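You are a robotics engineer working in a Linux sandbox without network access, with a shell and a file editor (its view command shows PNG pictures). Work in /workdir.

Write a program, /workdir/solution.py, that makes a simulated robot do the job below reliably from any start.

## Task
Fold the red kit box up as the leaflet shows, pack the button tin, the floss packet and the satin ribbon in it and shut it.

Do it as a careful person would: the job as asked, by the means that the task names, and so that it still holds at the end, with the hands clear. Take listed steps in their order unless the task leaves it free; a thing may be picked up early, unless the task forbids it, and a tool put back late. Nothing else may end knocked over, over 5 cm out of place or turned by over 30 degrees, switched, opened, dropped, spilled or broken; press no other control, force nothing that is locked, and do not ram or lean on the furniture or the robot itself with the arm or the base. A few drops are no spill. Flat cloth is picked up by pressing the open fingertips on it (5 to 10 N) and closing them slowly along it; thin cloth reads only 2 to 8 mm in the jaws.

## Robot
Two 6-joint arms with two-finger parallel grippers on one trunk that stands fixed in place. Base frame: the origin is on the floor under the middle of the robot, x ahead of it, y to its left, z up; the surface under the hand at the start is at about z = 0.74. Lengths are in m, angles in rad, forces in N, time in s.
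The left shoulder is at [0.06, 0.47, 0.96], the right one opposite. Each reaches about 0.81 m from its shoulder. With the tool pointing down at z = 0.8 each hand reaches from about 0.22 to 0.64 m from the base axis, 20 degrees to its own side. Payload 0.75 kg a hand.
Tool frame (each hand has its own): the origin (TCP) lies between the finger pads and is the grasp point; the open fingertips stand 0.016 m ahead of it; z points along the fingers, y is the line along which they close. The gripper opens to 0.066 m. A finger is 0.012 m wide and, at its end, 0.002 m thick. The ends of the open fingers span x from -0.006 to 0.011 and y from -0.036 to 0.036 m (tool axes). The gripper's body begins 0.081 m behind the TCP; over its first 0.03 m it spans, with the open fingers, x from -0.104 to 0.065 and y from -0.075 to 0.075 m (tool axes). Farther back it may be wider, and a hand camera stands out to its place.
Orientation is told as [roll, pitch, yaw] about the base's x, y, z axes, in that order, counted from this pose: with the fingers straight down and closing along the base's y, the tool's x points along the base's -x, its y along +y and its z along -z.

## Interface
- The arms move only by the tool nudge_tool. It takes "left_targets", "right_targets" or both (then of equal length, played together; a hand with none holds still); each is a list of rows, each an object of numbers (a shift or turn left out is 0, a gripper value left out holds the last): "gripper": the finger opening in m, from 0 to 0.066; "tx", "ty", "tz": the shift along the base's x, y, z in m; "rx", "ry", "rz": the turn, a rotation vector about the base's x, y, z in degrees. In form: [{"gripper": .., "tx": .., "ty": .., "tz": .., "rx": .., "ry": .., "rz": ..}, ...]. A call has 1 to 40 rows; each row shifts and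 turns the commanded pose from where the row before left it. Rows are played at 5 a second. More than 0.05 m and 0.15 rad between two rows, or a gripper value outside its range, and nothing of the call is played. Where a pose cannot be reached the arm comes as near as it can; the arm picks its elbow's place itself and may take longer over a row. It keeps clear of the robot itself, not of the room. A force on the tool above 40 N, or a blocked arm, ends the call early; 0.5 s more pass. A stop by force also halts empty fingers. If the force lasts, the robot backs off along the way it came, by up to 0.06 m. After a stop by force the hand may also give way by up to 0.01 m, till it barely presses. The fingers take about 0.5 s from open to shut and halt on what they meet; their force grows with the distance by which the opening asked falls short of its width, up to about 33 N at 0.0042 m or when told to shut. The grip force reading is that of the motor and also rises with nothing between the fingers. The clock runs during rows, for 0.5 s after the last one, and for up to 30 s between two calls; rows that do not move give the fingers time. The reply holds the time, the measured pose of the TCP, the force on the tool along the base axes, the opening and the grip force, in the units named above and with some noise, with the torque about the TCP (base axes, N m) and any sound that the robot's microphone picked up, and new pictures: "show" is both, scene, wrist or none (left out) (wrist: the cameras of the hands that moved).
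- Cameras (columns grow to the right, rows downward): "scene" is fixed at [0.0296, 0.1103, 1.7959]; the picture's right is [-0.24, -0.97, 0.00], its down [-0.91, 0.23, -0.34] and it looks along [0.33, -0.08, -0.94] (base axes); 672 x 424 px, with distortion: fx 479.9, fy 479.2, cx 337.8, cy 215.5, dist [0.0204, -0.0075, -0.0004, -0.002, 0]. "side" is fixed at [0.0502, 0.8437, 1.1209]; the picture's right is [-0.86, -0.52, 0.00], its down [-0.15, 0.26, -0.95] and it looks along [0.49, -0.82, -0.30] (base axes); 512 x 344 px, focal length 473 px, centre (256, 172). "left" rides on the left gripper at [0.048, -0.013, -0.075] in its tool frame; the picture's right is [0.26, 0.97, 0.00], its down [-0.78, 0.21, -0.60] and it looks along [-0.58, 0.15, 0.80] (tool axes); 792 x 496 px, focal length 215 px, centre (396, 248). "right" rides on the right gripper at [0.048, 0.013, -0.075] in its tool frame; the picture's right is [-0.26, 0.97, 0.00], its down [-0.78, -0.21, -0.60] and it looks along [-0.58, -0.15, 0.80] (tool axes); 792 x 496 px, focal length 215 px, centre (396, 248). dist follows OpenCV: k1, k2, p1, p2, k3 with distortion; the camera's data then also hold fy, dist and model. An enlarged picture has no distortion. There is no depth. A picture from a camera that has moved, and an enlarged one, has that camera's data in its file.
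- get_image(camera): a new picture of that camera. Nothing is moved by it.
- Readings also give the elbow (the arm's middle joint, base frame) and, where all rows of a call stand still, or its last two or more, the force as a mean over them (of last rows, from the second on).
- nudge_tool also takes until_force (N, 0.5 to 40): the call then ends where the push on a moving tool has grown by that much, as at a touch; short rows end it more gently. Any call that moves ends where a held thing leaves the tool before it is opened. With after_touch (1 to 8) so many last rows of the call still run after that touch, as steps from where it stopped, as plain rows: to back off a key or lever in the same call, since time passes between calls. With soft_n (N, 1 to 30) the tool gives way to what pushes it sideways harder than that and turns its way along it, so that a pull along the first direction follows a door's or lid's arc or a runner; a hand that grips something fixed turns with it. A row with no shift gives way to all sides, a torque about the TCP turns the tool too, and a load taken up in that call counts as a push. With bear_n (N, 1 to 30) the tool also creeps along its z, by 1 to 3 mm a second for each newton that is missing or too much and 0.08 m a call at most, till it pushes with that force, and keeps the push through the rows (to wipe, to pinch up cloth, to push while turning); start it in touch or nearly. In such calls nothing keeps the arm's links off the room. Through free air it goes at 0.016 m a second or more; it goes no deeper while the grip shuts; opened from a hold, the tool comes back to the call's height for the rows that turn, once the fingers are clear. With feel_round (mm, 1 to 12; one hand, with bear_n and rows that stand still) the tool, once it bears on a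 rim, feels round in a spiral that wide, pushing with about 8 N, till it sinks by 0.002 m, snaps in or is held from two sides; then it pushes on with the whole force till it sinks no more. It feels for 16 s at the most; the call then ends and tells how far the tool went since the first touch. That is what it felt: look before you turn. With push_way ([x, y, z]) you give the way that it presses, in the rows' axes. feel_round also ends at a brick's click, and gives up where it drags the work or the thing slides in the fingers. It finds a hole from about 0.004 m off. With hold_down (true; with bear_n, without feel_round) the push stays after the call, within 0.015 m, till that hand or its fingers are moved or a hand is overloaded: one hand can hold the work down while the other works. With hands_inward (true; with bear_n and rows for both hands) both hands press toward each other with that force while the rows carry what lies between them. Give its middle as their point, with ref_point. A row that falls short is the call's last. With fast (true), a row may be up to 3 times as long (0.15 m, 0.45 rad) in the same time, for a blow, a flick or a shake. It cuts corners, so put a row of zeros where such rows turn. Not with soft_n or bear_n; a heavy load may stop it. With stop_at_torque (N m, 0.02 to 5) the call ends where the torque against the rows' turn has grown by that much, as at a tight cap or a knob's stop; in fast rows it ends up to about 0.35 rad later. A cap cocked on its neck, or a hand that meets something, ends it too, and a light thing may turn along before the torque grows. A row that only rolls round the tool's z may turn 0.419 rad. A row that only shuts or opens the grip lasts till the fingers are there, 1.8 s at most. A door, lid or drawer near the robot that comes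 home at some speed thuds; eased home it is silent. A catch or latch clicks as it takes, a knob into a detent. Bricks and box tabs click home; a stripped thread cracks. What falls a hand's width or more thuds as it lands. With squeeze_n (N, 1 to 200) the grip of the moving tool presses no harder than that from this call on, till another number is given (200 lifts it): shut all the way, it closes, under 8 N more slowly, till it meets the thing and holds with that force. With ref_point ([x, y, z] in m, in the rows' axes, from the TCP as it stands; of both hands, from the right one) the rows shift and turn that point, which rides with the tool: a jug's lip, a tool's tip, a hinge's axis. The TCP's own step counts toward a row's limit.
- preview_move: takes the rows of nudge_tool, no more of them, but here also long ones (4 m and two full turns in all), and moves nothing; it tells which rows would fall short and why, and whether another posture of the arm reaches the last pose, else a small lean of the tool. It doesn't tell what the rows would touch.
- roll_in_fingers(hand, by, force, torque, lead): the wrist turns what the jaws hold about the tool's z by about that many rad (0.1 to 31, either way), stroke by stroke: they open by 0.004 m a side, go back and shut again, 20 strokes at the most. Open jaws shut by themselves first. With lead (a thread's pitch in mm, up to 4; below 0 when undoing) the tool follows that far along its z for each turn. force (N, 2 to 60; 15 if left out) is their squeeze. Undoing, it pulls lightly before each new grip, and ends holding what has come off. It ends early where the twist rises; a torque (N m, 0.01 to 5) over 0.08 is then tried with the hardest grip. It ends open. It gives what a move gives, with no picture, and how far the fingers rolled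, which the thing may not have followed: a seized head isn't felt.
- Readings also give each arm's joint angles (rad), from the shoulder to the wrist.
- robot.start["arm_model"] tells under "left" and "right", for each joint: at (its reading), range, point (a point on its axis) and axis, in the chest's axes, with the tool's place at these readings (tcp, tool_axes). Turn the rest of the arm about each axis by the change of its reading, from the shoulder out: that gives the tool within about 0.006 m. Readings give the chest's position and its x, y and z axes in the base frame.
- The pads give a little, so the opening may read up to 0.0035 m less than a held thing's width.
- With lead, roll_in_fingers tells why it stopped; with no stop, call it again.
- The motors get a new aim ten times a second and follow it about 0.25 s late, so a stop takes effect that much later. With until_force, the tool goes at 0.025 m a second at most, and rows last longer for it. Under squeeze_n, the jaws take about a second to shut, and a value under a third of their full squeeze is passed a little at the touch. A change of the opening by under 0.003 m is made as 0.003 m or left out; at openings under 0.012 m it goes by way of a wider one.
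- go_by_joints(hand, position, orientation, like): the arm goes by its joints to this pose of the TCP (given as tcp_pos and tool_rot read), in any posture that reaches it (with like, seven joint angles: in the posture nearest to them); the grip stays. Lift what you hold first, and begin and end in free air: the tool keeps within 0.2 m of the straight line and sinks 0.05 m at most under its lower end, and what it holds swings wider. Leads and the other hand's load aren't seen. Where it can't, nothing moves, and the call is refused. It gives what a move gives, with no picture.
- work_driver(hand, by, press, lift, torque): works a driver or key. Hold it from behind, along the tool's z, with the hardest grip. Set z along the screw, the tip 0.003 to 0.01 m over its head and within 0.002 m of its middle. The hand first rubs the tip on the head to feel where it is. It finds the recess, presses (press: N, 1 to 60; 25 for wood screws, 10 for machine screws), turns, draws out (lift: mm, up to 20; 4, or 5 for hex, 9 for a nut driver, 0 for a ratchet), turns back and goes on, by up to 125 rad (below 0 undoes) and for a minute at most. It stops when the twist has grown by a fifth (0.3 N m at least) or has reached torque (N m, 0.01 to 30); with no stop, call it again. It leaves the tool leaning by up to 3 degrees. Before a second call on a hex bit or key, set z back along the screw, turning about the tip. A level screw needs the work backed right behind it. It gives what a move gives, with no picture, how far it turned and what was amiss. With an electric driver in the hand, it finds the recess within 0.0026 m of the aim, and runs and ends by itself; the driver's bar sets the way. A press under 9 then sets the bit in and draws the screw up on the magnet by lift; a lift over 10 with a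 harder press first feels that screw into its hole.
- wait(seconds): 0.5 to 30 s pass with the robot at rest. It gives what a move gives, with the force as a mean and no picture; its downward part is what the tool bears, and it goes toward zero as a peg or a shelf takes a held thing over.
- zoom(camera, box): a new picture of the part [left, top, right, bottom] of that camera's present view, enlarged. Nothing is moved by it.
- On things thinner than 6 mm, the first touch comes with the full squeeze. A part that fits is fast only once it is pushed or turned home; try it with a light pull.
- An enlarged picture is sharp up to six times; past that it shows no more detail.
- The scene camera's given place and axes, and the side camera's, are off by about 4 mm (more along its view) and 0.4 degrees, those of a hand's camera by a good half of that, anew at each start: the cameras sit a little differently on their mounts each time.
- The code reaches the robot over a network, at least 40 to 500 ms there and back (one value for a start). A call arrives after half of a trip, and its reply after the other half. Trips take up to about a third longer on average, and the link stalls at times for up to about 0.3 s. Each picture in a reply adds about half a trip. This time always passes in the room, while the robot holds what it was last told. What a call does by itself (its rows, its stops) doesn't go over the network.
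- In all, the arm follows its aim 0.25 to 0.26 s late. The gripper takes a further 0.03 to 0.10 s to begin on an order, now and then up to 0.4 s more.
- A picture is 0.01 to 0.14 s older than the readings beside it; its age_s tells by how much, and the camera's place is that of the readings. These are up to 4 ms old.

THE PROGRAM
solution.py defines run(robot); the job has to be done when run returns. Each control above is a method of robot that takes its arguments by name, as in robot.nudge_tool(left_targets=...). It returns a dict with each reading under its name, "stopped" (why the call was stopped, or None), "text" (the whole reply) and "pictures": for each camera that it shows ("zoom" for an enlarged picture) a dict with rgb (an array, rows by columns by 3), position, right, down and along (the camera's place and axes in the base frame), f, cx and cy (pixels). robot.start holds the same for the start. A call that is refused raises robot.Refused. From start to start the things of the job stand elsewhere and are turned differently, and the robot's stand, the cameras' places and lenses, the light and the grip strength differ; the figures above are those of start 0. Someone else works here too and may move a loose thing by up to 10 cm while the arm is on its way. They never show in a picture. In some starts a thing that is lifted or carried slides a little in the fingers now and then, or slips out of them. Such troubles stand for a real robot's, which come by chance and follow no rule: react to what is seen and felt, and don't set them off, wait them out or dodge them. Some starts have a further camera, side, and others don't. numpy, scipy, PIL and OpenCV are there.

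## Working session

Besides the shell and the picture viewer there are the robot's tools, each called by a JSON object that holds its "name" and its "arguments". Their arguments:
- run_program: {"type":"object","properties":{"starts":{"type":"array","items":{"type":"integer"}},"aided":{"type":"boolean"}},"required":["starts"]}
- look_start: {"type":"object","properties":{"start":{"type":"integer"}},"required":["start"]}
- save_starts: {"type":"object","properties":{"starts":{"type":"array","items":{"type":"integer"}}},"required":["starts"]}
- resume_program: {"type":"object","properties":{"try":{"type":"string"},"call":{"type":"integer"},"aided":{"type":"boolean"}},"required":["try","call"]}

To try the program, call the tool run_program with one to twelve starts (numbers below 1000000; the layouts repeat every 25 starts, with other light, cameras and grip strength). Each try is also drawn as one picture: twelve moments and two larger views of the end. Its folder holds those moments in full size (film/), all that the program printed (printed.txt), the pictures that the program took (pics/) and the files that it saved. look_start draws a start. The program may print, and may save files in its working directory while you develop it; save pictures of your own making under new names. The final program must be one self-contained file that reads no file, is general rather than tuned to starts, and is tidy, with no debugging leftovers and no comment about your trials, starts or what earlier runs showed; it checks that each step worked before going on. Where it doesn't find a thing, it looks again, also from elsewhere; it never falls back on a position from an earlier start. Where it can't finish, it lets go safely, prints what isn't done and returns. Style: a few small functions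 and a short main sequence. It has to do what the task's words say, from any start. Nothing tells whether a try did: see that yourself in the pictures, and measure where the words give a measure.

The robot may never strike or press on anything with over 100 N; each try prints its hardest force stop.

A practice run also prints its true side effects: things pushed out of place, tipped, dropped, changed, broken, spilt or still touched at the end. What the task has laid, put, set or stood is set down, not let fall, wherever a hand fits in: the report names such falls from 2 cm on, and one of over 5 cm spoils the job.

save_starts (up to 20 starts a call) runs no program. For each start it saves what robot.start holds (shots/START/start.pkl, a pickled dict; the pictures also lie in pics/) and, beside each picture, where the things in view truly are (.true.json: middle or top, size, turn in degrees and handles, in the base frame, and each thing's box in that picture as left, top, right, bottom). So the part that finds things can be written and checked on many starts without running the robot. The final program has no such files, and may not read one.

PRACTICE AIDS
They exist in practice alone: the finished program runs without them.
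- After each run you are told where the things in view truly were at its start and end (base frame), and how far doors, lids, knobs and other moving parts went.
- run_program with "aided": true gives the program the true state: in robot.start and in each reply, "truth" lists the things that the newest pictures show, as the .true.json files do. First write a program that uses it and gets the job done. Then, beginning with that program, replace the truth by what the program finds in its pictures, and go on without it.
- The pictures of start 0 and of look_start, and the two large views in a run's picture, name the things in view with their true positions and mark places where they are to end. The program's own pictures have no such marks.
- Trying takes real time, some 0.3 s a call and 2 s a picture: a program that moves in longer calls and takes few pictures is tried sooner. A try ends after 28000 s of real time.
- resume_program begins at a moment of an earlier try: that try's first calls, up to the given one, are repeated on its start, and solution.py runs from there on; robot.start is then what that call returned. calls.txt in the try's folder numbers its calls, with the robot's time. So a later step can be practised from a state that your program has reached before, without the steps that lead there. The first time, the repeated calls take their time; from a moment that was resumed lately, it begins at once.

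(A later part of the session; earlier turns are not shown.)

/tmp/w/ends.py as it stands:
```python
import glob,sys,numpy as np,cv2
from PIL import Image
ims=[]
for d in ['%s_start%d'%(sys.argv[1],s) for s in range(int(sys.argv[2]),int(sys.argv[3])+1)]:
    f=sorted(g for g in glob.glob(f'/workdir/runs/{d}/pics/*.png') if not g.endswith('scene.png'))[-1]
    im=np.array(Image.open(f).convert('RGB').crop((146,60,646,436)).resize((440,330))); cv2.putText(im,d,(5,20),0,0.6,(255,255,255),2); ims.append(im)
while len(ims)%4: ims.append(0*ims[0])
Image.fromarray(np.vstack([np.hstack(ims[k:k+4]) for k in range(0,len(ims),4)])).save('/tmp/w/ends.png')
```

{"name": "run_program", "arguments": {"starts": [211,212,213,214,215,216,217,218,219,220,221,222]}}

```text
start 211: the program ran to its end; ended at 1258 s after 455 calls; force stops 0; side effects: none; picture: runs/099_start211/film.png
truly, at the start (base frame, m): red kit box middle [0.436, 0.205, 0.741], turned 169.0 degrees; button tin middle [0.302, 0.509, 0.749], turned -132.0 degrees; red kit box inside top [0.435, 0.204, 0.742], turned 169.0 degrees; floss packet middle [0.311, 0.43, 0.749], turned 3.0 degrees; satin ribbon middle [0.435, -0.315, 0.749], turned -163.0 degrees; red kit box right lid wing middle [0.296, 0.007, 0.741], turned to 0.0 degrees (shut 90.0, open 0.0); red kit box lid middle [0.393, -0.008, 0.741], turned to 0.0 degrees (shut 90.0, open 0.0); red kit box right back ear middle [0.309, 0.118, 0.741], turned to 0.0 degrees (shut 90.0, open 0.0); red kit box lid flap middle [0.372, -0.109, 0.741], turned to 0.0 degrees (shut 90.0, open 0.0); red kit box back wall middle [0.414, 0.097, 0.741], turned to -0.0 degrees (shut 90.0, open 0.0); red kit box left lid wing middle [0.488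, -0.031, 0.741], turned to 0.0 degrees (shut 90.0, open 0.0); red kit box right side middle [0.331, 0.226, 0.741], turned to -0.0 degrees (shut 90.0, open 0.0); red kit box left back ear middle [0.519, 0.076, 0.741], turned to 0.0 degrees (shut 90.0, open 0.0); red kit box right front ear middle [0.353, 0.335, 0.741], turned to -0.0 degrees (shut 90.0, open 0.0); red kit box inner wall middle [0.468, 0.369, 0.741], turned to -0.0 degrees (shut 90.0, open 0.0); red kit box wall top middle [0.463, 0.341, 0.741], turned to -0.0 degrees (shut 90.0, open 0.0)
truly, at the end (base frame, m): red kit box middle [0.399, 0.005, 0.741], turned -178.0 degrees; button tin middle [0.426, 0.03, 0.751], turned -89.0 degrees; red kit box inside top [0.4, 0.004, 0.742], turned -178.0 degrees; floss packet middle [0.368, 0.022, 0.751], turned 92.0 degrees; satin ribbon middle [0.423, -0.041, 0.751], turned 109.0 degrees; corner post middle [0.32, -0.75, 0.793], turned -90.0 degrees; corner post middle [0.32, -0.81, 0.793], turned -90.0 degrees; door panel middle [0.436, -0.775, 0.793], turned -90.0 degrees; corner post middle [0.32, -0.87, 0.793], turned -90.0 degrees; window panel middle [0.544, -0.775, 0.793], turned -90.0 degrees; red kit box wall top middle [0.397, 0.088, 0.793], turned to 94.9 degrees (shut 90.0, open 0.0)
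truly, parts that move: red kit box right lid wing turns from 90 (shut) to 0 (open) degrees: 0 at the start, 0 to 158.4 on the way, 94.1 at the end; red kit box lid turns from 90 (shut) to 0 (open) degrees: 0 at the start, -1.4 to 93 on the way, 93 at the end; red kit box right back ear turns from 90 (shut) to 0 (open) degrees: 0 at the start, -24.4 to 164.6 on the way, 96.5 at the end; red kit box lid flap turns from 90 (shut) to 0 (open) degrees: 0 at the start, -15.2 to 126.7 on the way, 86.9 at the end; red kit box back wall turns from 90 (shut) to 0 (open) degrees: -0 at the start, -0.7 to 90.6 on the way, 88.4 at the end; red kit box left lid wing turns from 90 (shut) to 0 (open) degrees: 0 at the start, 0 to 154.6 on the way, 91.6 at the end; red kit box right side turns from 90 (shut) to 0 (open) degrees: -0 at the start, -0 to 147.8 on the way, 89.6 at the end; red kit box left back ear turns from 90 (shut) to 0 (open) degrees: 0 at the start, -6.5 to 165.6 on the way, 96.5 at the end
The box is folded, packed and shut.

start 212: the program ran to its end; ended at 1251 s after 447 calls; force stops 0; side effects: none; picture: runs/099_start212/film.png
truly, at the start (base frame, m): red kit box middle [0.461, 0.124, 0.741], turned 153.0 degrees; button tin middle [0.398, 0.37, 0.749], turned -70.0 degrees; red kit box inside top [0.461, 0.123, 0.742], turned 153.0 degrees; floss packet middle [0.619, 0.379, 0.749], turned 32.0 degrees; satin ribbon middle [0.612, -0.4, 0.749], turned 134.0 degrees; red kit box right lid wing middle [0.274, -0.029, 0.741], turned to 0.0 degrees (shut 90.0, open 0.0); red kit box lid middle [0.363, -0.07, 0.741], turned to 0.0 degrees (shut 90.0, open 0.0); red kit box lid flap middle [0.317, -0.162, 0.741], turned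 to 0.0 degrees (shut 90.0, open 0.0); red kit box right back ear middle [0.317, 0.074, 0.741], turned to 0.0 degrees (shut 90.0, open 0.0); red kit box right front ear middle [0.416, 0.272, 0.741], turned to -0.0 degrees (shut 90.0, open 0.0); red kit box back wall middle [0.412, 0.025, 0.741], turned to -0.0 degrees (shut 90.0, open 0.0); red kit box inner wall middle [0.537, 0.273, 0.741], turned to -0.0 degrees (shut 90.0, open 0.0); red kit box left lid wing middle [0.449, -0.118, 0.741], turned to 0.0 degrees (shut 90.0, open 0.0); red kit box wall top middle [0.524, 0.248, 0.741], turned to -0.0 degrees (shut 90.0, open 0.0); red kit box front wall middle [0.511, 0.223, 0.741], turned to -0.0 degrees (shut 90.0, open 0.0); red kit box left back ear middle [0.507, -0.022, 0.741], turned to 0.0 degrees (shut 90.0, open 0.0)
truly, at the end (base frame, m): red kit box middle [0.403, 0.0, 0.741], turned -179.0 degrees; button tin middle [0.428, 0.029, 0.751], turned -89.0 degrees; red kit box inside top [0.403, -0.001, 0.742], turned -179.0 degrees; floss packet middle [0.371, 0.023, 0.751], turned 91.0 degrees; satin ribbon middle [0.428, -0.049, 0.751], turned -136.0 degrees; corner post middle [0.37, -0.85, 0.793], turned -90.0 degrees; red kit box wall top middle [0.402, 0.083, 0.793], turned to 92.4 degrees (shut 90.0, open 0.0); red kit box right front ear middle [0.35, 0.082, 0.767], turned to 89.6 degrees (shut 90.0, open 0.0)
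truly, parts that move: red kit box right lid wing turns from 90 (shut) to 0 (open) degrees: 0 at the start, 0 to 157.3 on the way, 93.4 at the end; red kit box lid turns from 90 (shut) to 0 (open) degrees: 0 at the start, -1.6 to 92.6 on the way, 92.6 at the end; red kit box lid flap turns from 90 (shut) to 0 (open) degrees: 0 at the start, -15.9 to 121.3 on the way, 87.4 at the end; red kit box right back ear turns from 90 (shut) to 0 (open) degrees: 0 at the start, -25.1 to 162.5 on the way, 95.8 at the end; red kit box right front ear turns from 90 (shut) to 0 (open) degrees: -0 at the start, -25.2 to 132.8 on the way, 89.6 at the end; red kit box back wall turns from 90 (shut) to 0 (open) degrees: -0 at the start, -1.3 to 90.6 on the way, 88.4 at the end; red kit box inner wall turns from 90 (shut) to 0 (open) degrees: -0 at the start, -0.1 to 105.6 on the way, 86.8 at the end; red kit box left lid wing turns from 90 (shut) to 0 (open) degrees: 0 at the start, 0 to 150.8 on the way, 89.3 at the end
The box is folded, packed and shut.

start 213: the program ran to its end; ended at 1456 s after 477 calls; force stops 0; side effects: none; picture: runs/099_start213/film.png
truly, at the start (base frame, m): red kit box middle [0.419, 0.085, 0.741], turned 150.0 degrees; button tin middle [0.398, 0.322, 0.749], turned 107.0 degrees; red kit box inside top [0.418, 0.084, 0.742], turned 150.0 degrees; floss packet middle [0.551, 0.312, 0.749], turned -172.0 degrees; satin ribbon middle [0.589, -0.263, 0.749], turned 164.0 degrees; red kit box back wall middle [0.363, -0.01, 0.741], turned to -0.0 degrees (shut 90.0, open 0.0); red kit box lid middle [0.309, -0.103, 0.741], turned to -0.0 degrees (shut 90.0, open 0.0); red kit box right front ear middle [0.383, 0.235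, 0.741], turned to -0.0 degrees (shut 90.0, open 0.0); red kit box left back ear middle [0.455, -0.063, 0.741], turned to 0.0 degrees (shut 90.0, open 0.0); red kit box left lid wing middle [0.392, -0.155, 0.741], turned to 0.0 degrees (shut 90.0, open 0.0); red kit box right back ear middle [0.271, 0.044, 0.741], turned to 0.0 degrees (shut 90.0, open 0.0); red kit box inner wall middle [0.503, 0.23, 0.741], turned to -0.0 degrees (shut 90.0, open 0.0); red kit box right lid wing middle [0.222, -0.056, 0.741], turned to 0.0 degrees (shut 90.0, open 0.0); red kit box wall top middle [0.489, 0.205, 0.741], turned to -0.0 degrees (shut 90.0, open 0.0); red kit box front wall middle [0.474, 0.181, 0.741], turned to -0.0 degrees (shut 90.0, open 0.0); red kit box lid flap middle [0.257, -0.192, 0.741], turned to 0.0 degrees (shut 90.0, open 0.0)
truly, at the end (base frame, m): red kit box middle [0.397, 0.002, 0.741], turned -179.0 degrees; button tin middle [0.423, 0.032, 0.751], turned 91.0 degrees; red kit box inside top [0.397, 0.001, 0.742], turned -179.0 degrees; floss packet middle [0.367, 0.023, 0.751], turned -89.0 degrees; satin ribbon middle [0.416, -0.04, 0.751], turned -80.0 degrees; corner post middle [0.37, -0.85, 0.793], turned -90.0 degrees; red kit box wall top middle [0.396, 0.085, 0.793], turned to 90.6 degrees (shut 90.0, open 0.0); red kit box right front ear middle [0.344, 0.084, 0.767], turned to 89.6 degrees (shut 90.0, open 0.0)
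truly, parts that move: red kit box back wall turns from 90 (shut) to 0 (open) degrees: -0 at the start, -1.1 to 90.6 on the way, 88.4 at the end; red kit box lid turns from 90 (shut) to 0 (open) degrees: -0 at the start, -1.7 to 91.6 on the way, 91.6 at the end; red kit box right front ear turns from 90 (shut) to 0 (open) degrees: -0 at the start, -34 to 133.3 on the way, 89.6 at the end; red kit box left back ear turns from 90 (shut) to 0 (open) degrees: 0 at the start, -6.3 to 166 on the way, 96.6 at the end; red kit box left lid wing turns from 90 (shut) to 0 (open) degrees: 0 at the start, 0 to 152.9 on the way, 90.8 at the end; red kit box right back ear turns from 90 (shut) to 0 (open) degrees: 0 at the start, -33.9 to 163.4 on the way, 96.7 at the end; red kit box inner wall turns from 90 (shut) to 0 (open) degrees: -0 at the start, -0 to 128.2 on the way, 88.6 at the end; red kit box right lid wing turns from 90 (shut) to 0 (open) degrees: 0 at the start, 0 to 158.7 on the way, 94.5 at the end
Trouble: stopped in row 12 (left hand): the held thing left the tool; the commanded pose is now the measured one
The box is folded, packed and shut.

start 214: the program ran to its end; ended at 1329 s after 461 calls; force stops 0; side effects: none; picture: runs/099_start214/film.png
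truly, at the start (base frame, m): red kit box middle [0.433, 0.017, 0.741], turned 172.0 degrees; button tin middle [0.565, 0.427, 0.749], turned -8.0 degrees; red kit box inside top [0.432, 0.016, 0.742], turned 172.0 degrees; floss packet middle [0.479, 0.328, 0.749], turned -71.0 degrees; satin ribbon middle [0.589, -0.296, 0.749], turned 14.0 degrees; red kit box right back ear middle [0.312, -0.078, 0.741], turned to 0.0 degrees (shut 90.0, open 0.0); red kit box back wall middle [0.418, -0.093, 0.741], turned to -0.0 degrees (shut 90.0, open 0.0); red kit box right side middle [0.326, 0.031, 0.741], turned to -0.0 degrees (shut 90.0, open 0.0); red kit box right lid wing middle [0.306, -0.189, 0.741], turned to 0.0 degrees (shut 90.0, open 0.0); red kit box lid middle [0.404, -0.199, 0.741], turned to 0.0 degrees (shut 90.0, open 0.0); red kit box left back ear middle [0.524, -0.106, 0.741], turned to 0.0 degrees (shut 90.0, open 0.0); red kit box right front ear middle [0.341, 0.142, 0.741], turned to -0.0 degrees (shut 90.0, open 0.0); red kit box inner wall middle [0.455, 0.183, 0.741], turned to -0.0 degrees (shut 90.0, open 0.0); red kit box wall top middle [0.451, 0.155, 0.741], turned to -0.0 degrees (shut 90.0, open 0.0); red kit box front wall middle [0.447, 0.127, 0.741], turned to -0.0 degrees (shut 90.0, open 0.0); red kit box left side middle [0.539, 0.003, 0.741], turned to -0.0 degrees (shut 90.0, open 0.0)
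truly, at the end (base frame, m): red kit box middle [0.395, -0.015, 0.741], turned 180.0 degrees; button tin middle [0.423, 0.014, 0.751], turned -91.0 degrees; red kit box inside top [0.395, -0.016, 0.742], turned 180.0 degrees; floss packet middle [0.365, 0.008, 0.751], turned -90.0 degrees; satin ribbon middle [0.417, -0.056, 0.751], turned 104.0 degrees; corner post middle [0.42, -0.8, 0.793], turned -90.0 degrees; red kit box right back ear middle [0.341, -0.094, 0.767], turned to 96.5 degrees (shut 90.0, open 0.0); red kit box back wall middle [0.395, -0.1, 0.767], turned to 88.4 degrees (shut 90.0, open 0.0)
truly, parts that move: red kit box right back ear turns from 90 (shut) to 0 (open) degrees: 0 at the start, -22 to 163.5 on the way, 96.5 at the end; red kit box back wall turns from 90 (shut) to 0 (open) degrees: -0 at the start, -1.5 to 90.6 on the way, 88.4 at the end; red kit box right side turns from 90 (shut) to 0 (open) degrees: -0 at the start, -0 to 146.9 on the way, 89.6 at the end; red kit box right lid wing turns from 90 (shut) to 0 (open) degrees: 0 at the start, 0 to 156.4 on the way, 93 at the end; red kit box lid turns from 90 (shut) to 0 (open) degrees: 0 at the start, -1.5 to 92.8 on the way, 92.8 at the end; red kit box left back ear turns from 90 (shut) to 0 (open) degrees: 0 at the start, -9.6 to 165.1 on the way, 96.5 at the end; red kit box right front ear turns from 90 (shut) to 0 (open) degrees: -0 at the start, -22 to 132.6 on the way, 89.6 at the end; red kit box inner wall turns from 90 (shut) to 0 (open) degrees: -0 at the start, -0.1 to 91.4 on the way, 84.8 at the end
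The box is folded, packed and shut.

start 215: the program ran to its end; ended at 1242 s after 467 calls; force stops 0; side effects: none; picture: runs/099_start215/film.png
truly, at the start (base frame, m): red kit box middle [0.41, 0.099, 0.741], turned -172.0 degrees; button tin middle [0.605, 0.384, 0.749], turned 83.0 degrees; red kit box inside top [0.41, 0.098, 0.742], turned -172.0 degrees; floss packet middle [0.398, 0.372, 0.749], turned -11.0 degrees; satin ribbon middle [0.328, -0.308, 0.749], turned 33.0 degrees; red kit box right back ear middle [0.32, -0.025, 0.741], turned to 0.0 degrees (shut 90.0, open 0.0); red kit box right lid wing middle [0.345, -0.134, 0.741], turned to 0.0 degrees (shut 90.0, open 0.0); red kit box back wall middle [0.426, -0.01, 0.741], turned to -0.0 degrees (shut 90.0, open 0.0); red kit box lid middle [0.442, -0.116, 0.741], turned to 0.0 degrees (shut 90.0, open 0.0); red kit box right side middle [0.304, 0.084, 0.741], turned to -0.0 degrees (shut 90.0, open 0.0); red kit box inner wall middle [0.386, 0.264, 0.741], turned to -0.0 degrees (shut 90.0, open 0.0); red kit box wall top middle [0.39, 0.237, 0.741], turned to -0.0 degrees (shut 90.0, open 0.0); red kit box left back ear middle [0.532, 0.006, 0.741], turned to 0.0 degrees (shut 90.0, open 0.0); red kit box lid flap middle [0.456, -0.218, 0.741], turned to 0.0 degrees (shut 90.0, open 0.0); red kit box left lid wing middle [0.539, -0.106, 0.741], turned to 0.0 degrees (shut 90.0, open 0.0); red kit box front wall middle [0.394, 0.209, 0.741], turned to -0.0 degrees (shut 90.0, open 0.0)
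truly, at the end (base frame, m): red kit box middle [0.399, 0.007, 0.741], turned -179.0 degrees; button tin middle [0.425, 0.037, 0.751], turned 91.0 degrees; red kit box inside top [0.399, 0.006, 0.742], turned -179.0 degrees; floss packet middle [0.367, 0.029, 0.751], turned -90.0 degrees; satin ribbon middle [0.421, -0.036, 0.751], turned 123.0 degrees; corner post middle [0.37, -0.85, 0.793], turned -90.0 degrees; red kit box wall top middle [0.397, 0.09, 0.793], turned to 94.9 degrees (shut 90.0, open 0.0)
truly, parts that move: red kit box right back ear turns from 90 (shut) to 0 (open) degrees: 0 at the start, -23.3 to 166 on the way, 97.6 at the end; red kit box right lid wing turns from 90 (shut) to 0 (open) degrees: 0 at the start, 0 to 157.9 on the way, 93.8 at the end; red kit box back wall turns from 90 (shut) to 0 (open) degrees: -0 at the start, -0.7 to 90.6 on the way, 88.5 at the end; red kit box lid turns from 90 (shut) to 0 (open) degrees: 0 at the start, -1.5 to 93.4 on the way, 93.4 at the end; red kit box right side turns from 90 (shut) to 0 (open) degrees: -0 at the start, -0 to 147.4 on the way, 90.1 at the end; red kit box inner wall turns from 90 (shut) to 0 (open) degrees: -0 at the start, -0.1 to 105.7 on the way, 84.5 at the end; red kit box wall top turns from 90 (shut) to 0 (open) degrees: -0 at the start, -0 to 114.3 on the way, 94.9 at the end; red kit box left back ear turns from 90 (shut) to 0 (open) degrees: 0 at the start, -10.6 to 164.7 on the way, 97.4 at the end
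The box is folded, packed and shut.

start 216: the program ran to its end; ended at 1308 s after 502 calls; force stops 0; side effects: none; picture: runs/099_start216/film.png
truly, at the start (base frame, m): red kit box middle [0.371, 0.048, 0.741], turned 153.0 degrees; button tin middle [0.407, 0.315, 0.749], turned -29.0 degrees; red kit box inside top [0.37, 0.047, 0.742], turned 153.0 degrees; floss packet middle [0.259, 0.29, 0.749], turned -83.0 degrees; satin ribbon middle [0.542, -0.339, 0.749], turned -10.0 degrees; red kit box inner wall middle [0.445, 0.198, 0.741], turned to -0.0 degrees (shut 90.0, open 0.0); red kit box wall top middle [0.433, 0.173, 0.741], turned to -0.0 degrees (shut 90.0, open 0.0); red kit box right front ear middle [0.325, 0.196, 0.741], turned to -0.0 degrees (shut 90.0, open 0.0); red kit box front wall middle [0.42, 0.147, 0.741], turned to -0.0 degrees (shut 90.0, open 0.0); red kit box back wall middle [0.321, -0.051, 0.741], turned to -0.0 degrees (shut 90.0, open 0.0); red kit box right back ear middle [0.226, -0.002, 0.741], turned to 0.0 degrees (shut 90.0, open 0.0); red kit box lid middle [0.273, -0.146, 0.741], turned to 0.0 degrees (shut 90.0, open 0.0); red kit box right lid wing middle [0.184, -0.106, 0.741], turned to 0.0 degrees (shut 90.0, open 0.0); red kit box left front ear middle [0.516, 0.1, 0.741], turned to -0.0 degrees (shut 90.0, open 0.0); red kit box left back ear middle [0.417, -0.098, 0.741], turned to 0.0 degrees (shut 90.0, open 0.0); red kit box right side middle [0.275, 0.096, 0.741], turned to -0.0 degrees (shut 90.0, open 0.0)
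truly, at the end (base frame, m): red kit box middle [0.403, 0.004, 0.741], turned -180.0 degrees; button tin middle [0.43, 0.03, 0.751], turned -90.0 degrees; red kit box inside top [0.403, 0.003, 0.742], turned -180.0 degrees; floss packet middle [0.372, 0.023, 0.751], turned 91.0 degrees; satin ribbon middle [0.424, -0.044, 0.751], turned 20.0 degrees; red kit box right front ear middle [0.35, 0.086, 0.767], turned to 89.6 degrees (shut 90.0, open 0.0); red kit box wall top middle [0.402, 0.087, 0.793], turned to 93.0 degrees (shut 90.0, open 0.0)
truly, parts that move: red kit box inner wall turns from 90 (shut) to 0 (open) degrees: -0 at the start, -0.2 to 106.7 on the way, 86.2 at the end; red kit box wall top turns from 90 (shut) to 0 (open) degrees: -0 at the start, -0 to 114.6 on the way, 93 at the end; red kit box right front ear turns from 90 (shut) to 0 (open) degrees: -0 at the start, -27.7 to 133.5 on the way, 89.6 at the end; red kit box front wall turns from 90 (shut) to 0 (open) degrees: -0 at the start, -0 to 90.5 on the way, 89.5 at the end; red kit box back wall turns from 90 (shut) to 0 (open) degrees: -0 at the start, -0.7 to 90.6 on the way, 88.3 at the end; red kit box right back ear turns from 90 (shut) to 0 (open) degrees: 0 at the start, -27.7 to 164 on the way, 96 at the end; red kit box lid turns from 90 (shut) to 0 (open) degrees: 0 at the start, -1.5 to 92.5 on the way, 92.5 at the end; red kit box right lid wing turns from 90 (shut) to 0 (open) degrees: 0 at the start, 0 to 158.7 on the way, 94.3 at the end
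The box is folded, packed and shut.

start 217: the program ran to its end; ended at 1337 s after 460 calls; force stops 0; side effects: none; picture: runs/099_start217/film.png
truly, at the start (base frame, m): red kit box middle [0.482, 0.033, 0.741], turned 172.0 degrees; button tin middle [0.321, 0.326, 0.749], turned 33.0 degrees; red kit box inside top [0.482, 0.032, 0.742], turned 172.0 degrees; floss packet middle [0.513, 0.321, 0.749], turned -11.0 degrees; satin ribbon middle [0.508, -0.368, 0.749], turned -139.0 degrees; red kit box right front ear middle [0.393, 0.159, 0.741], turned to -0.0 degrees (shut 90.0, open 0.0); red kit box wall top middle [0.503, 0.171, 0.741], turned to -0.0 degrees (shut 90.0, open 0.0); red kit box front wall middle [0.499, 0.143, 0.741], turned to -0.0 degrees (shut 90.0, open 0.0); red kit box inner wall middle [0.507, 0.198, 0.741], turned to -0.0 degrees (shut 90.0, open 0.0); red kit box right side middle [0.376, 0.049, 0.741], turned to -0.0 degrees (shut 90.0, open 0.0); red kit box left front ear middle [0.604, 0.128, 0.741], turned to -0.0 degrees (shut 90.0, open 0.0); red kit box right back ear middle [0.361, -0.06, 0.741], turned to 0.0 degrees (shut 90.0, open 0.0); red kit box right lid wing middle [0.353, -0.172, 0.741], turned to 0.0 degrees (shut 90.0, open 0.0); red kit box left side middle [0.588, 0.017, 0.741], turned to -0.0 degrees (shut 90.0, open 0.0); red kit box back wall middle [0.466, -0.077, 0.741], turned to -0.0 degrees (shut 90.0, open 0.0); red kit box lid middle [0.451, -0.182, 0.741], turned to 0.0 degrees (shut 90.0, open 0.0)
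truly, at the end (base frame, m): red kit box middle [0.402, 0.005, 0.741], turned -179.0 degrees; button tin middle [0.428, 0.035, 0.751], turned 91.0 degrees; red kit box inside top [0.402, 0.004, 0.742], turned -179.0 degrees; floss packet middle [0.371, 0.025, 0.751], turned -90.0 degrees; satin ribbon middle [0.423, -0.038, 0.751], turned -49.0 degrees; corner post middle [0.37, -0.85, 0.793], turned -90.0 degrees; red kit box right front ear middle [0.349, 0.087, 0.767], turned to 89.6 degrees (shut 90.0, open 0.0); red kit box wall top middle [0.401, 0.088, 0.793], turned to 96.0 degrees (shut 90.0, open 0.0)
truly, parts that move: red kit box right front ear turns from 90 (shut) to 0 (open) degrees: -0 at the start, -27.7 to 132.3 on the way, 89.6 at the end; red kit box wall top turns from 90 (shut) to 0 (open) degrees: -0 at the start, -0 to 115.6 on the way, 96 at the end; red kit box front wall turns from 90 (shut) to 0 (open) degrees: -0 at the start, -0 to 90.5 on the way, 89.5 at the end; red kit box inner wall turns from 90 (shut) to 0 (open) degrees: -0 at the start, -0.1 to 95.4 on the way, 83.2 at the end; red kit box right side turns from 90 (shut) to 0 (open) degrees: -0 at the start, -0 to 149.4 on the way, 89.7 at the end; red kit box left front ear turns from 90 (shut) to 0 (open) degrees: -0 at the start, -7.3 to 131.2 on the way, 89.6 at the end; red kit box right back ear turns from 90 (shut) to 0 (open) degrees: 0 at the start, -27.7 to 163.7 on the way, 96.9 at the end; red kit box right lid wing turns from 90 (shut) to 0 (open) degrees: 0 at the start, 0 to 159.9 on the way, 95.1 at the end
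The box is folded, packed and shut.

start 218: the program ran to its end; ended at 1273 s after 467 calls; force stops 0; side effects: none; picture: runs/099_start218/film.png
truly, at the start (base frame, m): red kit box middle [0.444, 0.177, 0.741], turned 165.0 degrees; button tin middle [0.318, 0.378, 0.749], turned -138.0 degrees; red kit box inside top [0.443, 0.175, 0.742], turned 165.0 degrees; floss packet middle [0.58, 0.488, 0.749], turned -18.0 degrees; satin ribbon middle [0.601, -0.208, 0.749], turned 63.0 degrees; red kit box right lid wing middle [0.293, -0.013, 0.741], turned to 0.0 degrees (shut 90.0, open 0.0); red kit box right back ear middle [0.313, 0.097, 0.741], turned to 0.0 degrees (shut 90.0, open 0.0); red kit box lid middle [0.389, -0.034, 0.741], turned to 0.0 degrees (shut 90.0, open 0.0); red kit box back wall middle [0.416, 0.07, 0.741], turned to -0.0 degrees (shut 90.0, open 0.0); red kit box lid flap middle [0.362, -0.133, 0.741], turned to 0.0 degrees (shut 90.0, open 0.0); red kit box left lid wing middle [0.482, -0.062, 0.741], turned to 0.0 degrees (shut 90.0, open 0.0); red kit box right side middle [0.34, 0.204, 0.741], turned to -0.0 degrees (shut 90.0, open 0.0); red kit box left back ear middle [0.519, 0.043, 0.741], turned to 0.0 degrees (shut 90.0, open 0.0); red kit box right front ear middle [0.369, 0.312, 0.741], turned to -0.0 degrees (shut 90.0, open 0.0); red kit box wall top middle [0.479, 0.311, 0.741], turned to -0.0 degrees (shut 90.0, open 0.0); red kit box inner wall middle [0.486, 0.338, 0.741], turned to -0.0 degrees (shut 90.0, open 0.0)
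truly, at the end (base frame, m): red kit box middle [0.395, 0.004, 0.741], turned -180.0 degrees; button tin middle [0.423, 0.03, 0.751], turned -88.0 degrees; red kit box inside top [0.395, 0.002, 0.742], turned -180.0 degrees; floss packet middle [0.365, 0.023, 0.751], turned -90.0 degrees; satin ribbon middle [0.417, -0.041, 0.751], turned 123.0 degrees; corner post middle [0.37, -0.85, 0.793], turned -90.0 degrees; red kit box right front ear middle [0.343, 0.086, 0.767], turned to 89.6 degrees (shut 90.0, open 0.0); red kit box wall top middle [0.394, 0.086, 0.793], turned to 94.3 degrees (shut 90.0, open 0.0)
truly, parts that move: red kit box right lid wing turns from 90 (shut) to 0 (open) degrees: 0 at the start, 0 to 159.6 on the way, 94.8 at the end; red kit box right back ear turns from 90 (shut) to 0 (open) degrees: 0 at the start, -27.7 to 164.5 on the way, 96.4 at the end; red kit box lid turns from 90 (shut) to 0 (open) degrees: 0 at the start, -1.6 to 92.9 on the way, 92.9 at the end; red kit box back wall turns from 90 (shut) to 0 (open) degrees: -0 at the start, -0.8 to 90.6 on the way, 88.4 at the end; red kit box lid flap turns from 90 (shut) to 0 (open) degrees: 0 at the start, -15.4 to 118.3 on the way, 87.1 at the end; red kit box left lid wing turns from 90 (shut) to 0 (open) degrees: 0 at the start, 0 to 148.3 on the way, 88.1 at the end; red kit box right side turns from 90 (shut) to 0 (open) degrees: -0 at the start, -0 to 148.9 on the way, 89.6 at the end; red kit box left back ear turns from 90 (shut) to 0 (open) degrees: 0 at the start, -8.4 to 165.3 on the way, 96.3 at the end
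The box is folded, packed and shut.

start 219: the program ran to its end; ended at 1182 s after 447 calls; force stops 0; side effects: none; picture: runs/099_start219/film.png
truly, at the start (base frame, m): red kit box middle [0.396, 0.103, 0.741], turned -168.0 degrees; button tin middle [0.442, 0.467, 0.749], turned 171.0 degrees; red kit box inside top [0.397, 0.102, 0.742], turned -168.0 degrees; floss packet middle [0.669, 0.303, 0.749], turned -154.0 degrees; satin ribbon middle [0.46, -0.435, 0.749], turned -45.0 degrees; red kit box inner wall middle [0.362, 0.266, 0.741], turned to -0.0 degrees (shut 90.0, open 0.0); red kit box wall top middle [0.368, 0.239, 0.741], turned to -0.0 degrees (shut 90.0, open 0.0); red kit box front wall middle [0.374, 0.211, 0.741], turned to -0.0 degrees (shut 90.0, open 0.0); red kit box right front ear middle [0.269, 0.19, 0.741], turned to -0.0 degrees (shut 90.0, open 0.0); red kit box left front ear middle [0.478, 0.234, 0.741], turned to -0.0 degrees (shut 90.0, open 0.0); red kit box right back ear middle [0.315, -0.027, 0.741], turned to 0.0 degrees (shut 90.0, open 0.0); red kit box right lid wing middle [0.346, -0.134, 0.741], turned to 0.0 degrees (shut 90.0, open 0.0); red kit box right side middle [0.292, 0.081, 0.741], turned to -0.0 degrees (shut 90.0, open 0.0); red kit box left side middle [0.501, 0.125, 0.741], turned to -0.0 degrees (shut 90.0, open 0.0); red kit box back wall middle [0.419, -0.006, 0.741], turned to -0.0 degrees (shut 90.0, open 0.0); red kit box lid middle [0.441, -0.11, 0.741], turned to 0.0 degrees (shut 90.0, open 0.0)
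truly, at the end (base frame, m): red kit box middle [0.396, 0.006, 0.741], turned -179.0 degrees; button tin middle [0.427, 0.038, 0.751], turned 91.0 degrees; red kit box inside top [0.396, 0.005, 0.742], turned -179.0 degrees; floss packet middle [0.366, 0.025, 0.751], turned -89.0 degrees; satin ribbon middle [0.42, -0.043, 0.751], turned -133.0 degrees; corner post middle [0.37, -0.85, 0.793], turned -90.0 degrees; red kit box right back ear middle [0.343, -0.074, 0.767], turned to 95.6 degrees (shut 90.0, open 0.0)
truly, parts that move: red kit box inner wall turns from 90 (shut) to 0 (open) degrees: -0 at the start, -0 to 129.9 on the way, 89.6 at the end; red kit box wall top turns from 90 (shut) to 0 (open) degrees: -0 at the start, -0.1 to 91.1 on the way, 89.6 at the end; red kit box front wall turns from 90 (shut) to 0 (open) degrees: -0 at the start, -0 to 90.5 on the way, 89.5 at the end; red kit box right front ear turns from 90 (shut) to 0 (open) degrees: -0 at the start, -27.7 to 134.9 on the way, 89.6 at the end; red kit box left front ear turns from 90 (shut) to 0 (open) degrees: -0 at the start, -6 to 131.9 on the way, 89.6 at the end; red kit box right back ear turns from 90 (shut) to 0 (open) degrees: 0 at the start, -27.7 to 165.3 on the way, 95.6 at the end; red kit box right lid wing turns from 90 (shut) to 0 (open) degrees: 0 at the start, 0 to 159.6 on the way, 94.8 at the end; red kit box right side turns from 90 (shut) to 0 (open) degrees: -0 at the start, -0 to 149.3 on the way, 89.2 at the end
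The box is folded, packed and shut.

start 220: the program ran to its end; ended at 1436 s after 468 calls; force stops 0; side effects: none; picture: runs/099_start220/film.png
truly, at the start (base frame, m): red kit box middle [0.449, 0.012, 0.741], turned -10.0 degrees; button tin middle [0.516, 0.443, 0.749], turned 37.0 degrees; red kit box inside top [0.449, 0.014, 0.742], turned -10.0 degrees; floss packet middle [0.701, 0.288, 0.749], turned 72.0 degrees; satin ribbon middle [0.43, -0.344, 0.749], turned 40.0 degrees; red kit box left front ear middle [0.326, -0.08, 0.741], turned to -0.0 degrees (shut 90.0, open 0.0); red kit box left side middle [0.344, 0.03, 0.741], turned to -0.0 degrees (shut 90.0, open 0.0); red kit box left lid wing middle [0.389, 0.247, 0.741], turned to 0.0 degrees (shut 90.0, open 0.0); red kit box front wall middle [0.431, -0.097, 0.741], turned to -0.0 degrees (shut 90.0, open 0.0); red kit box wall top middle [0.426, -0.125, 0.741], turned to -0.0 degrees (shut 90.0, open 0.0); red kit box lid middle [0.485, 0.227, 0.741], turned to 0.0 degrees (shut 90.0, open 0.0); red kit box lid flap middle [0.503, 0.329, 0.741], turned to 0.0 degrees (shut 90.0, open 0.0); red kit box inner wall middle [0.422, -0.152, 0.741], turned to -0.0 degrees (shut 90.0, open 0.0); red kit box left back ear middle [0.362, 0.139, 0.741], turned to 0.0 degrees (shut 90.0, open 0.0); red kit box back wall middle [0.468, 0.122, 0.741], turned to -0.0 degrees (shut 90.0, open 0.0); red kit box right lid wing middle [0.583, 0.215, 0.741], turned to 0.0 degrees (shut 90.0, open 0.0)
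truly, at the end (base frame, m): red kit box middle [0.4, -0.01, 0.741], turned -2.0 degrees; button tin middle [0.43, 0.02, 0.751], turned 88.0 degrees; red kit box inside top [0.4, -0.009, 0.742], turned -2.0 degrees; floss packet middle [0.378, 0.018, 0.751], turned 88.0 degrees; satin ribbon middle [0.42, -0.053, 0.751], turned 132.0 degrees; corner post middle [0.42, -0.8, 0.793], turned -90.0 degrees; red kit box wall top middle [0.398, -0.093, 0.793], turned to 95.3 degrees (shut 90.0, open 0.0); red kit box left front ear middle [0.346, -0.091, 0.767], turned to 89.6 degrees (shut 90.0, open 0.0)
truly, parts that move: red kit box left front ear turns from 90 (shut) to 0 (open) degrees: -0 at the start, -24.8 to 133.4 on the way, 89.6 at the end; red kit box left side turns from 90 (shut) to 0 (open) degrees: -0 at the start, -0 to 147.9 on the way, 89.7 at the end; red kit box left lid wing turns from 90 (shut) to 0 (open) degrees: 0 at the start, 0 to 158.7 on the way, 94.4 at the end; red kit box front wall turns from 90 (shut) to 0 (open) degrees: -0 at the start, -0 to 90.5 on the way, 89.5 at the end; red kit box wall top turns from 90 (shut) to 0 (open) degrees: -0 at the start, -0 to 111.7 on the way, 95.3 at the end; red kit box lid turns from 90 (shut) to 0 (open) degrees: 0 at the start, -1.5 to 93.1 on the way, 93.1 at the end; red kit box lid flap turns from 90 (shut) to 0 (open) degrees: 0 at the start, -14.8 to 121.2 on the way, 86.9 at the end; red kit box inner wall turns from 90 (shut) to 0 (open) degrees: -0 at the start, -0.1 to 103.3 on the way, 83.9 at the end
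The box is folded, packed and shut.

start 221: the program ran to its end; ended at 1432 s after 502 calls; force stops 0; side effects: kit ribbon was dropped, not set down; satin ribbon was let fall 18 cm into its place; picture: runs/099_start221/film.png
truly, at the start (base frame, m): red kit box middle [0.414, 0.131, 0.741], turned -176.0 degrees; button tin middle [0.502, 0.416, 0.749], turned -117.0 degrees; red kit box inside top [0.414, 0.13, 0.742], turned -176.0 degrees; floss packet middle [0.432, 0.32, 0.751], turned 22.0 degrees; satin ribbon middle [0.606, -0.411, 0.749], turned 109.0 degrees; red kit box inner wall middle [0.401, 0.298, 0.741], turned to -0.0 degrees (shut 90.0, open 0.0); red kit box wall top middle [0.404, 0.27, 0.741], turned to -0.0 degrees (shut 90.0, open 0.0); red kit box front wall middle [0.406, 0.242, 0.741], turned to -0.0 degrees (shut 90.0, open 0.0); red kit box left front ear middle [0.512, 0.251, 0.741], turned to -0.0 degrees (shut 90.0, open 0.0); red kit box right front ear middle [0.299, 0.234, 0.741], turned to -0.0 degrees (shut 90.0, open 0.0); red kit box right lid wing middle [0.333, -0.097, 0.741], turned to 0.0 degrees (shut 90.0, open 0.0); red kit box right back ear middle [0.316, 0.013, 0.741], turned to 0.0 degrees (shut 90.0, open 0.0); red kit box lid middle [0.431, -0.086, 0.741], turned to 0.0 degrees (shut 90.0, open 0.0); red kit box left side middle [0.521, 0.139, 0.741], turned to 0.0 degrees (shut 90.0, open 0.0); red kit box back wall middle [0.423, 0.021, 0.741], turned to -0.0 degrees (shut 90.0, open 0.0); red kit box lid flap middle [0.439, -0.188, 0.741], turned to 0.0 degrees (shut 90.0, open 0.0)
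truly, at the end (base frame, m): red kit box middle [0.388, -0.001, 0.741], turned -179.0 degrees; button tin middle [0.414, 0.024, 0.751], turned -89.0 degrees; red kit box inside top [0.388, -0.002, 0.742], turned -179.0 degrees; floss packet middle [0.358, 0.021, 0.751], turned 90.0 degrees; satin ribbon middle [0.437, -0.038, 0.751], turned -167.0 degrees; corner post middle [0.37, -0.85, 0.793], turned -90.0 degrees; red kit box right back ear middle [0.336, -0.08, 0.767], turned to 97.1 degrees (shut 90.0, open 0.0)
truly, parts that move: red kit box inner wall turns from 90 (shut) to 0 (open) degrees: -0 at the start, -0.1 to 105.9 on the way, 83.9 at the end; red kit box wall top turns from 90 (shut) to 0 (open) degrees: -0 at the start, -0 to 116 on the way, 95.3 at the end; red kit box front wall turns from 90 (shut) to 0 (open) degrees: -0 at the start, -0 to 90.5 on the way, 89.5 at the end; red kit box left front ear turns from 90 (shut) to 0 (open) degrees: -0 at the start, -7.1 to 132.5 on the way, 89.6 at the end; red kit box right front ear turns from 90 (shut) to 0 (open) degrees: -0 at the start, -26.3 to 130.9 on the way, 89.6 at the end; red kit box right lid wing turns from 90 (shut) to 0 (open) degrees: 0 at the start, 0 to 155.4 on the way, 92.3 at the end; red kit box right back ear turns from 90 (shut) to 0 (open) degrees: 0 at the start, -26.2 to 165.4 on the way, 97.1 at the end; red kit box lid turns from 90 (shut) to 0 (open) degrees: 0 at the start, -1.4 to 92.6 on the way, 92.6 at the end
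Trouble: the box isn't where it should be
Trouble: stopped in row 17 (right hand): the held thing left the tool; the commanded pose is now the measured one
The box is folded, packed and shut.

start 222: the program ran to its end; ended at 1282 s after 489 calls; force stops 0; side effects: none; picture: runs/099_start222/film.png
truly, at the start (base frame, m): red kit box middle [0.462, -0.092, 0.741], turned 2.0 degrees; button tin middle [0.551, 0.361, 0.749], turned 149.0 degrees; red kit box inside top [0.462, -0.091, 0.742], turned 2.0 degrees; floss packet middle [0.371, 0.368, 0.749], turned 66.0 degrees; satin ribbon middle [0.541, -0.362, 0.749], turned -40.0 degrees; red kit box left side middle [0.355, -0.096, 0.741], turned to -0.0 degrees (shut 90.0, open 0.0); red kit box left front ear middle [0.36, -0.208, 0.741], turned to -0.0 degrees (shut 90.0, open 0.0); red kit box left back ear middle [0.351, 0.013, 0.741], turned to 0.0 degrees (shut 90.0, open 0.0); red kit box front wall middle [0.467, -0.202, 0.741], turned to -0.0 degrees (shut 90.0, open 0.0); red kit box wall top middle [0.468, -0.231, 0.741], turned to -0.0 degrees (shut 90.0, open 0.0); red kit box back wall middle [0.457, 0.019, 0.741], turned to -0.0 degrees (shut 90.0, open 0.0); red kit box inner wall middle [0.469, -0.259, 0.741], turned to -0.0 degrees (shut 90.0, open 0.0); red kit box left lid wing middle [0.355, 0.125, 0.741], turned to 0.0 degrees (shut 90.0, open 0.0); red kit box right side middle [0.569, -0.087, 0.741], turned to -0.0 degrees (shut 90.0, open 0.0); red kit box right front ear middle [0.574, -0.199, 0.741], turned to -0.0 degrees (shut 90.0, open 0.0); red kit box lid middle [0.453, 0.126, 0.741], turned to 0.0 degrees (shut 90.0, open 0.0)
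truly, at the end (base frame, m): red kit box middle [0.397, 0.003, 0.741], turned -1.0 degrees; button tin middle [0.424, 0.035, 0.751], turned -90.0 degrees; red kit box inside top [0.397, 0.005, 0.742], turned -1.0 degrees; floss packet middle [0.368, 0.029, 0.751], turned 90.0 degrees; satin ribbon middle [0.416, -0.039, 0.751], turned 47.0 degrees; red kit box left back ear middle [0.344, 0.083, 0.767], turned to 97.1 degrees (shut 90.0, open 0.0); corner post middle [0.42, -0.85, 0.793], turned -90.0 degrees
truly, parts that move: red kit box left side turns from 90 (shut) to 0 (open) degrees: -0 at the start, -0 to 147.9 on the way, 89.5 at the end; red kit box left front ear turns from 90 (shut) to 0 (open) degrees: -0 at the start, -24.8 to 130.3 on the way, 89.6 at the end; red kit box left back ear turns from 90 (shut) to 0 (open) degrees: 0 at the start, -24.7 to 165.7 on the way, 97.1 at the end; red kit box front wall turns from 90 (shut) to 0 (open) degrees: -0 at the start, -0 to 90.5 on the way, 89.5 at the end; red kit box wall top turns from 90 (shut) to 0 (open) degrees: -0 at the start, -0 to 114.1 on the way, 93.7 at the end; red kit box back wall turns from 90 (shut) to 0 (open) degrees: -0 at the start, -0.7 to 90.6 on the way, 88.5 at the end; red kit box inner wall turns from 90 (shut) to 0 (open) degrees: -0 at the start, -0 to 99.4 on the way, 85.5 at the end; red kit box left lid wing turns from 90 (shut) to 0 (open) degrees: 0 at the start, 0 to 159 on the way, 94.5 at the end
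The box is folded, packed and shut.
```

```bash
cd /workdir; ls runs | tail -15; python3 /tmp/w/ends.py 099 211 222; cat runs/099_start221/printed.txt; wc -l solution.py; diff solution.py dev/solution_099_clean.py && echo same
```

```text
098_start205
098_start207
098_start208
099_start211
099_start212
099_start213
099_start214
099_start215
099_start216
099_start217
099_start218
099_start219
099_start220
099_start221
099_start222
Trouble: the box isn't where it should be
Trouble: stopped in row 17 (right hand): the held thing left the tool; the commanded pose is now the measured one
The box is folded, packed and shut.
1794 solution.py
same
```

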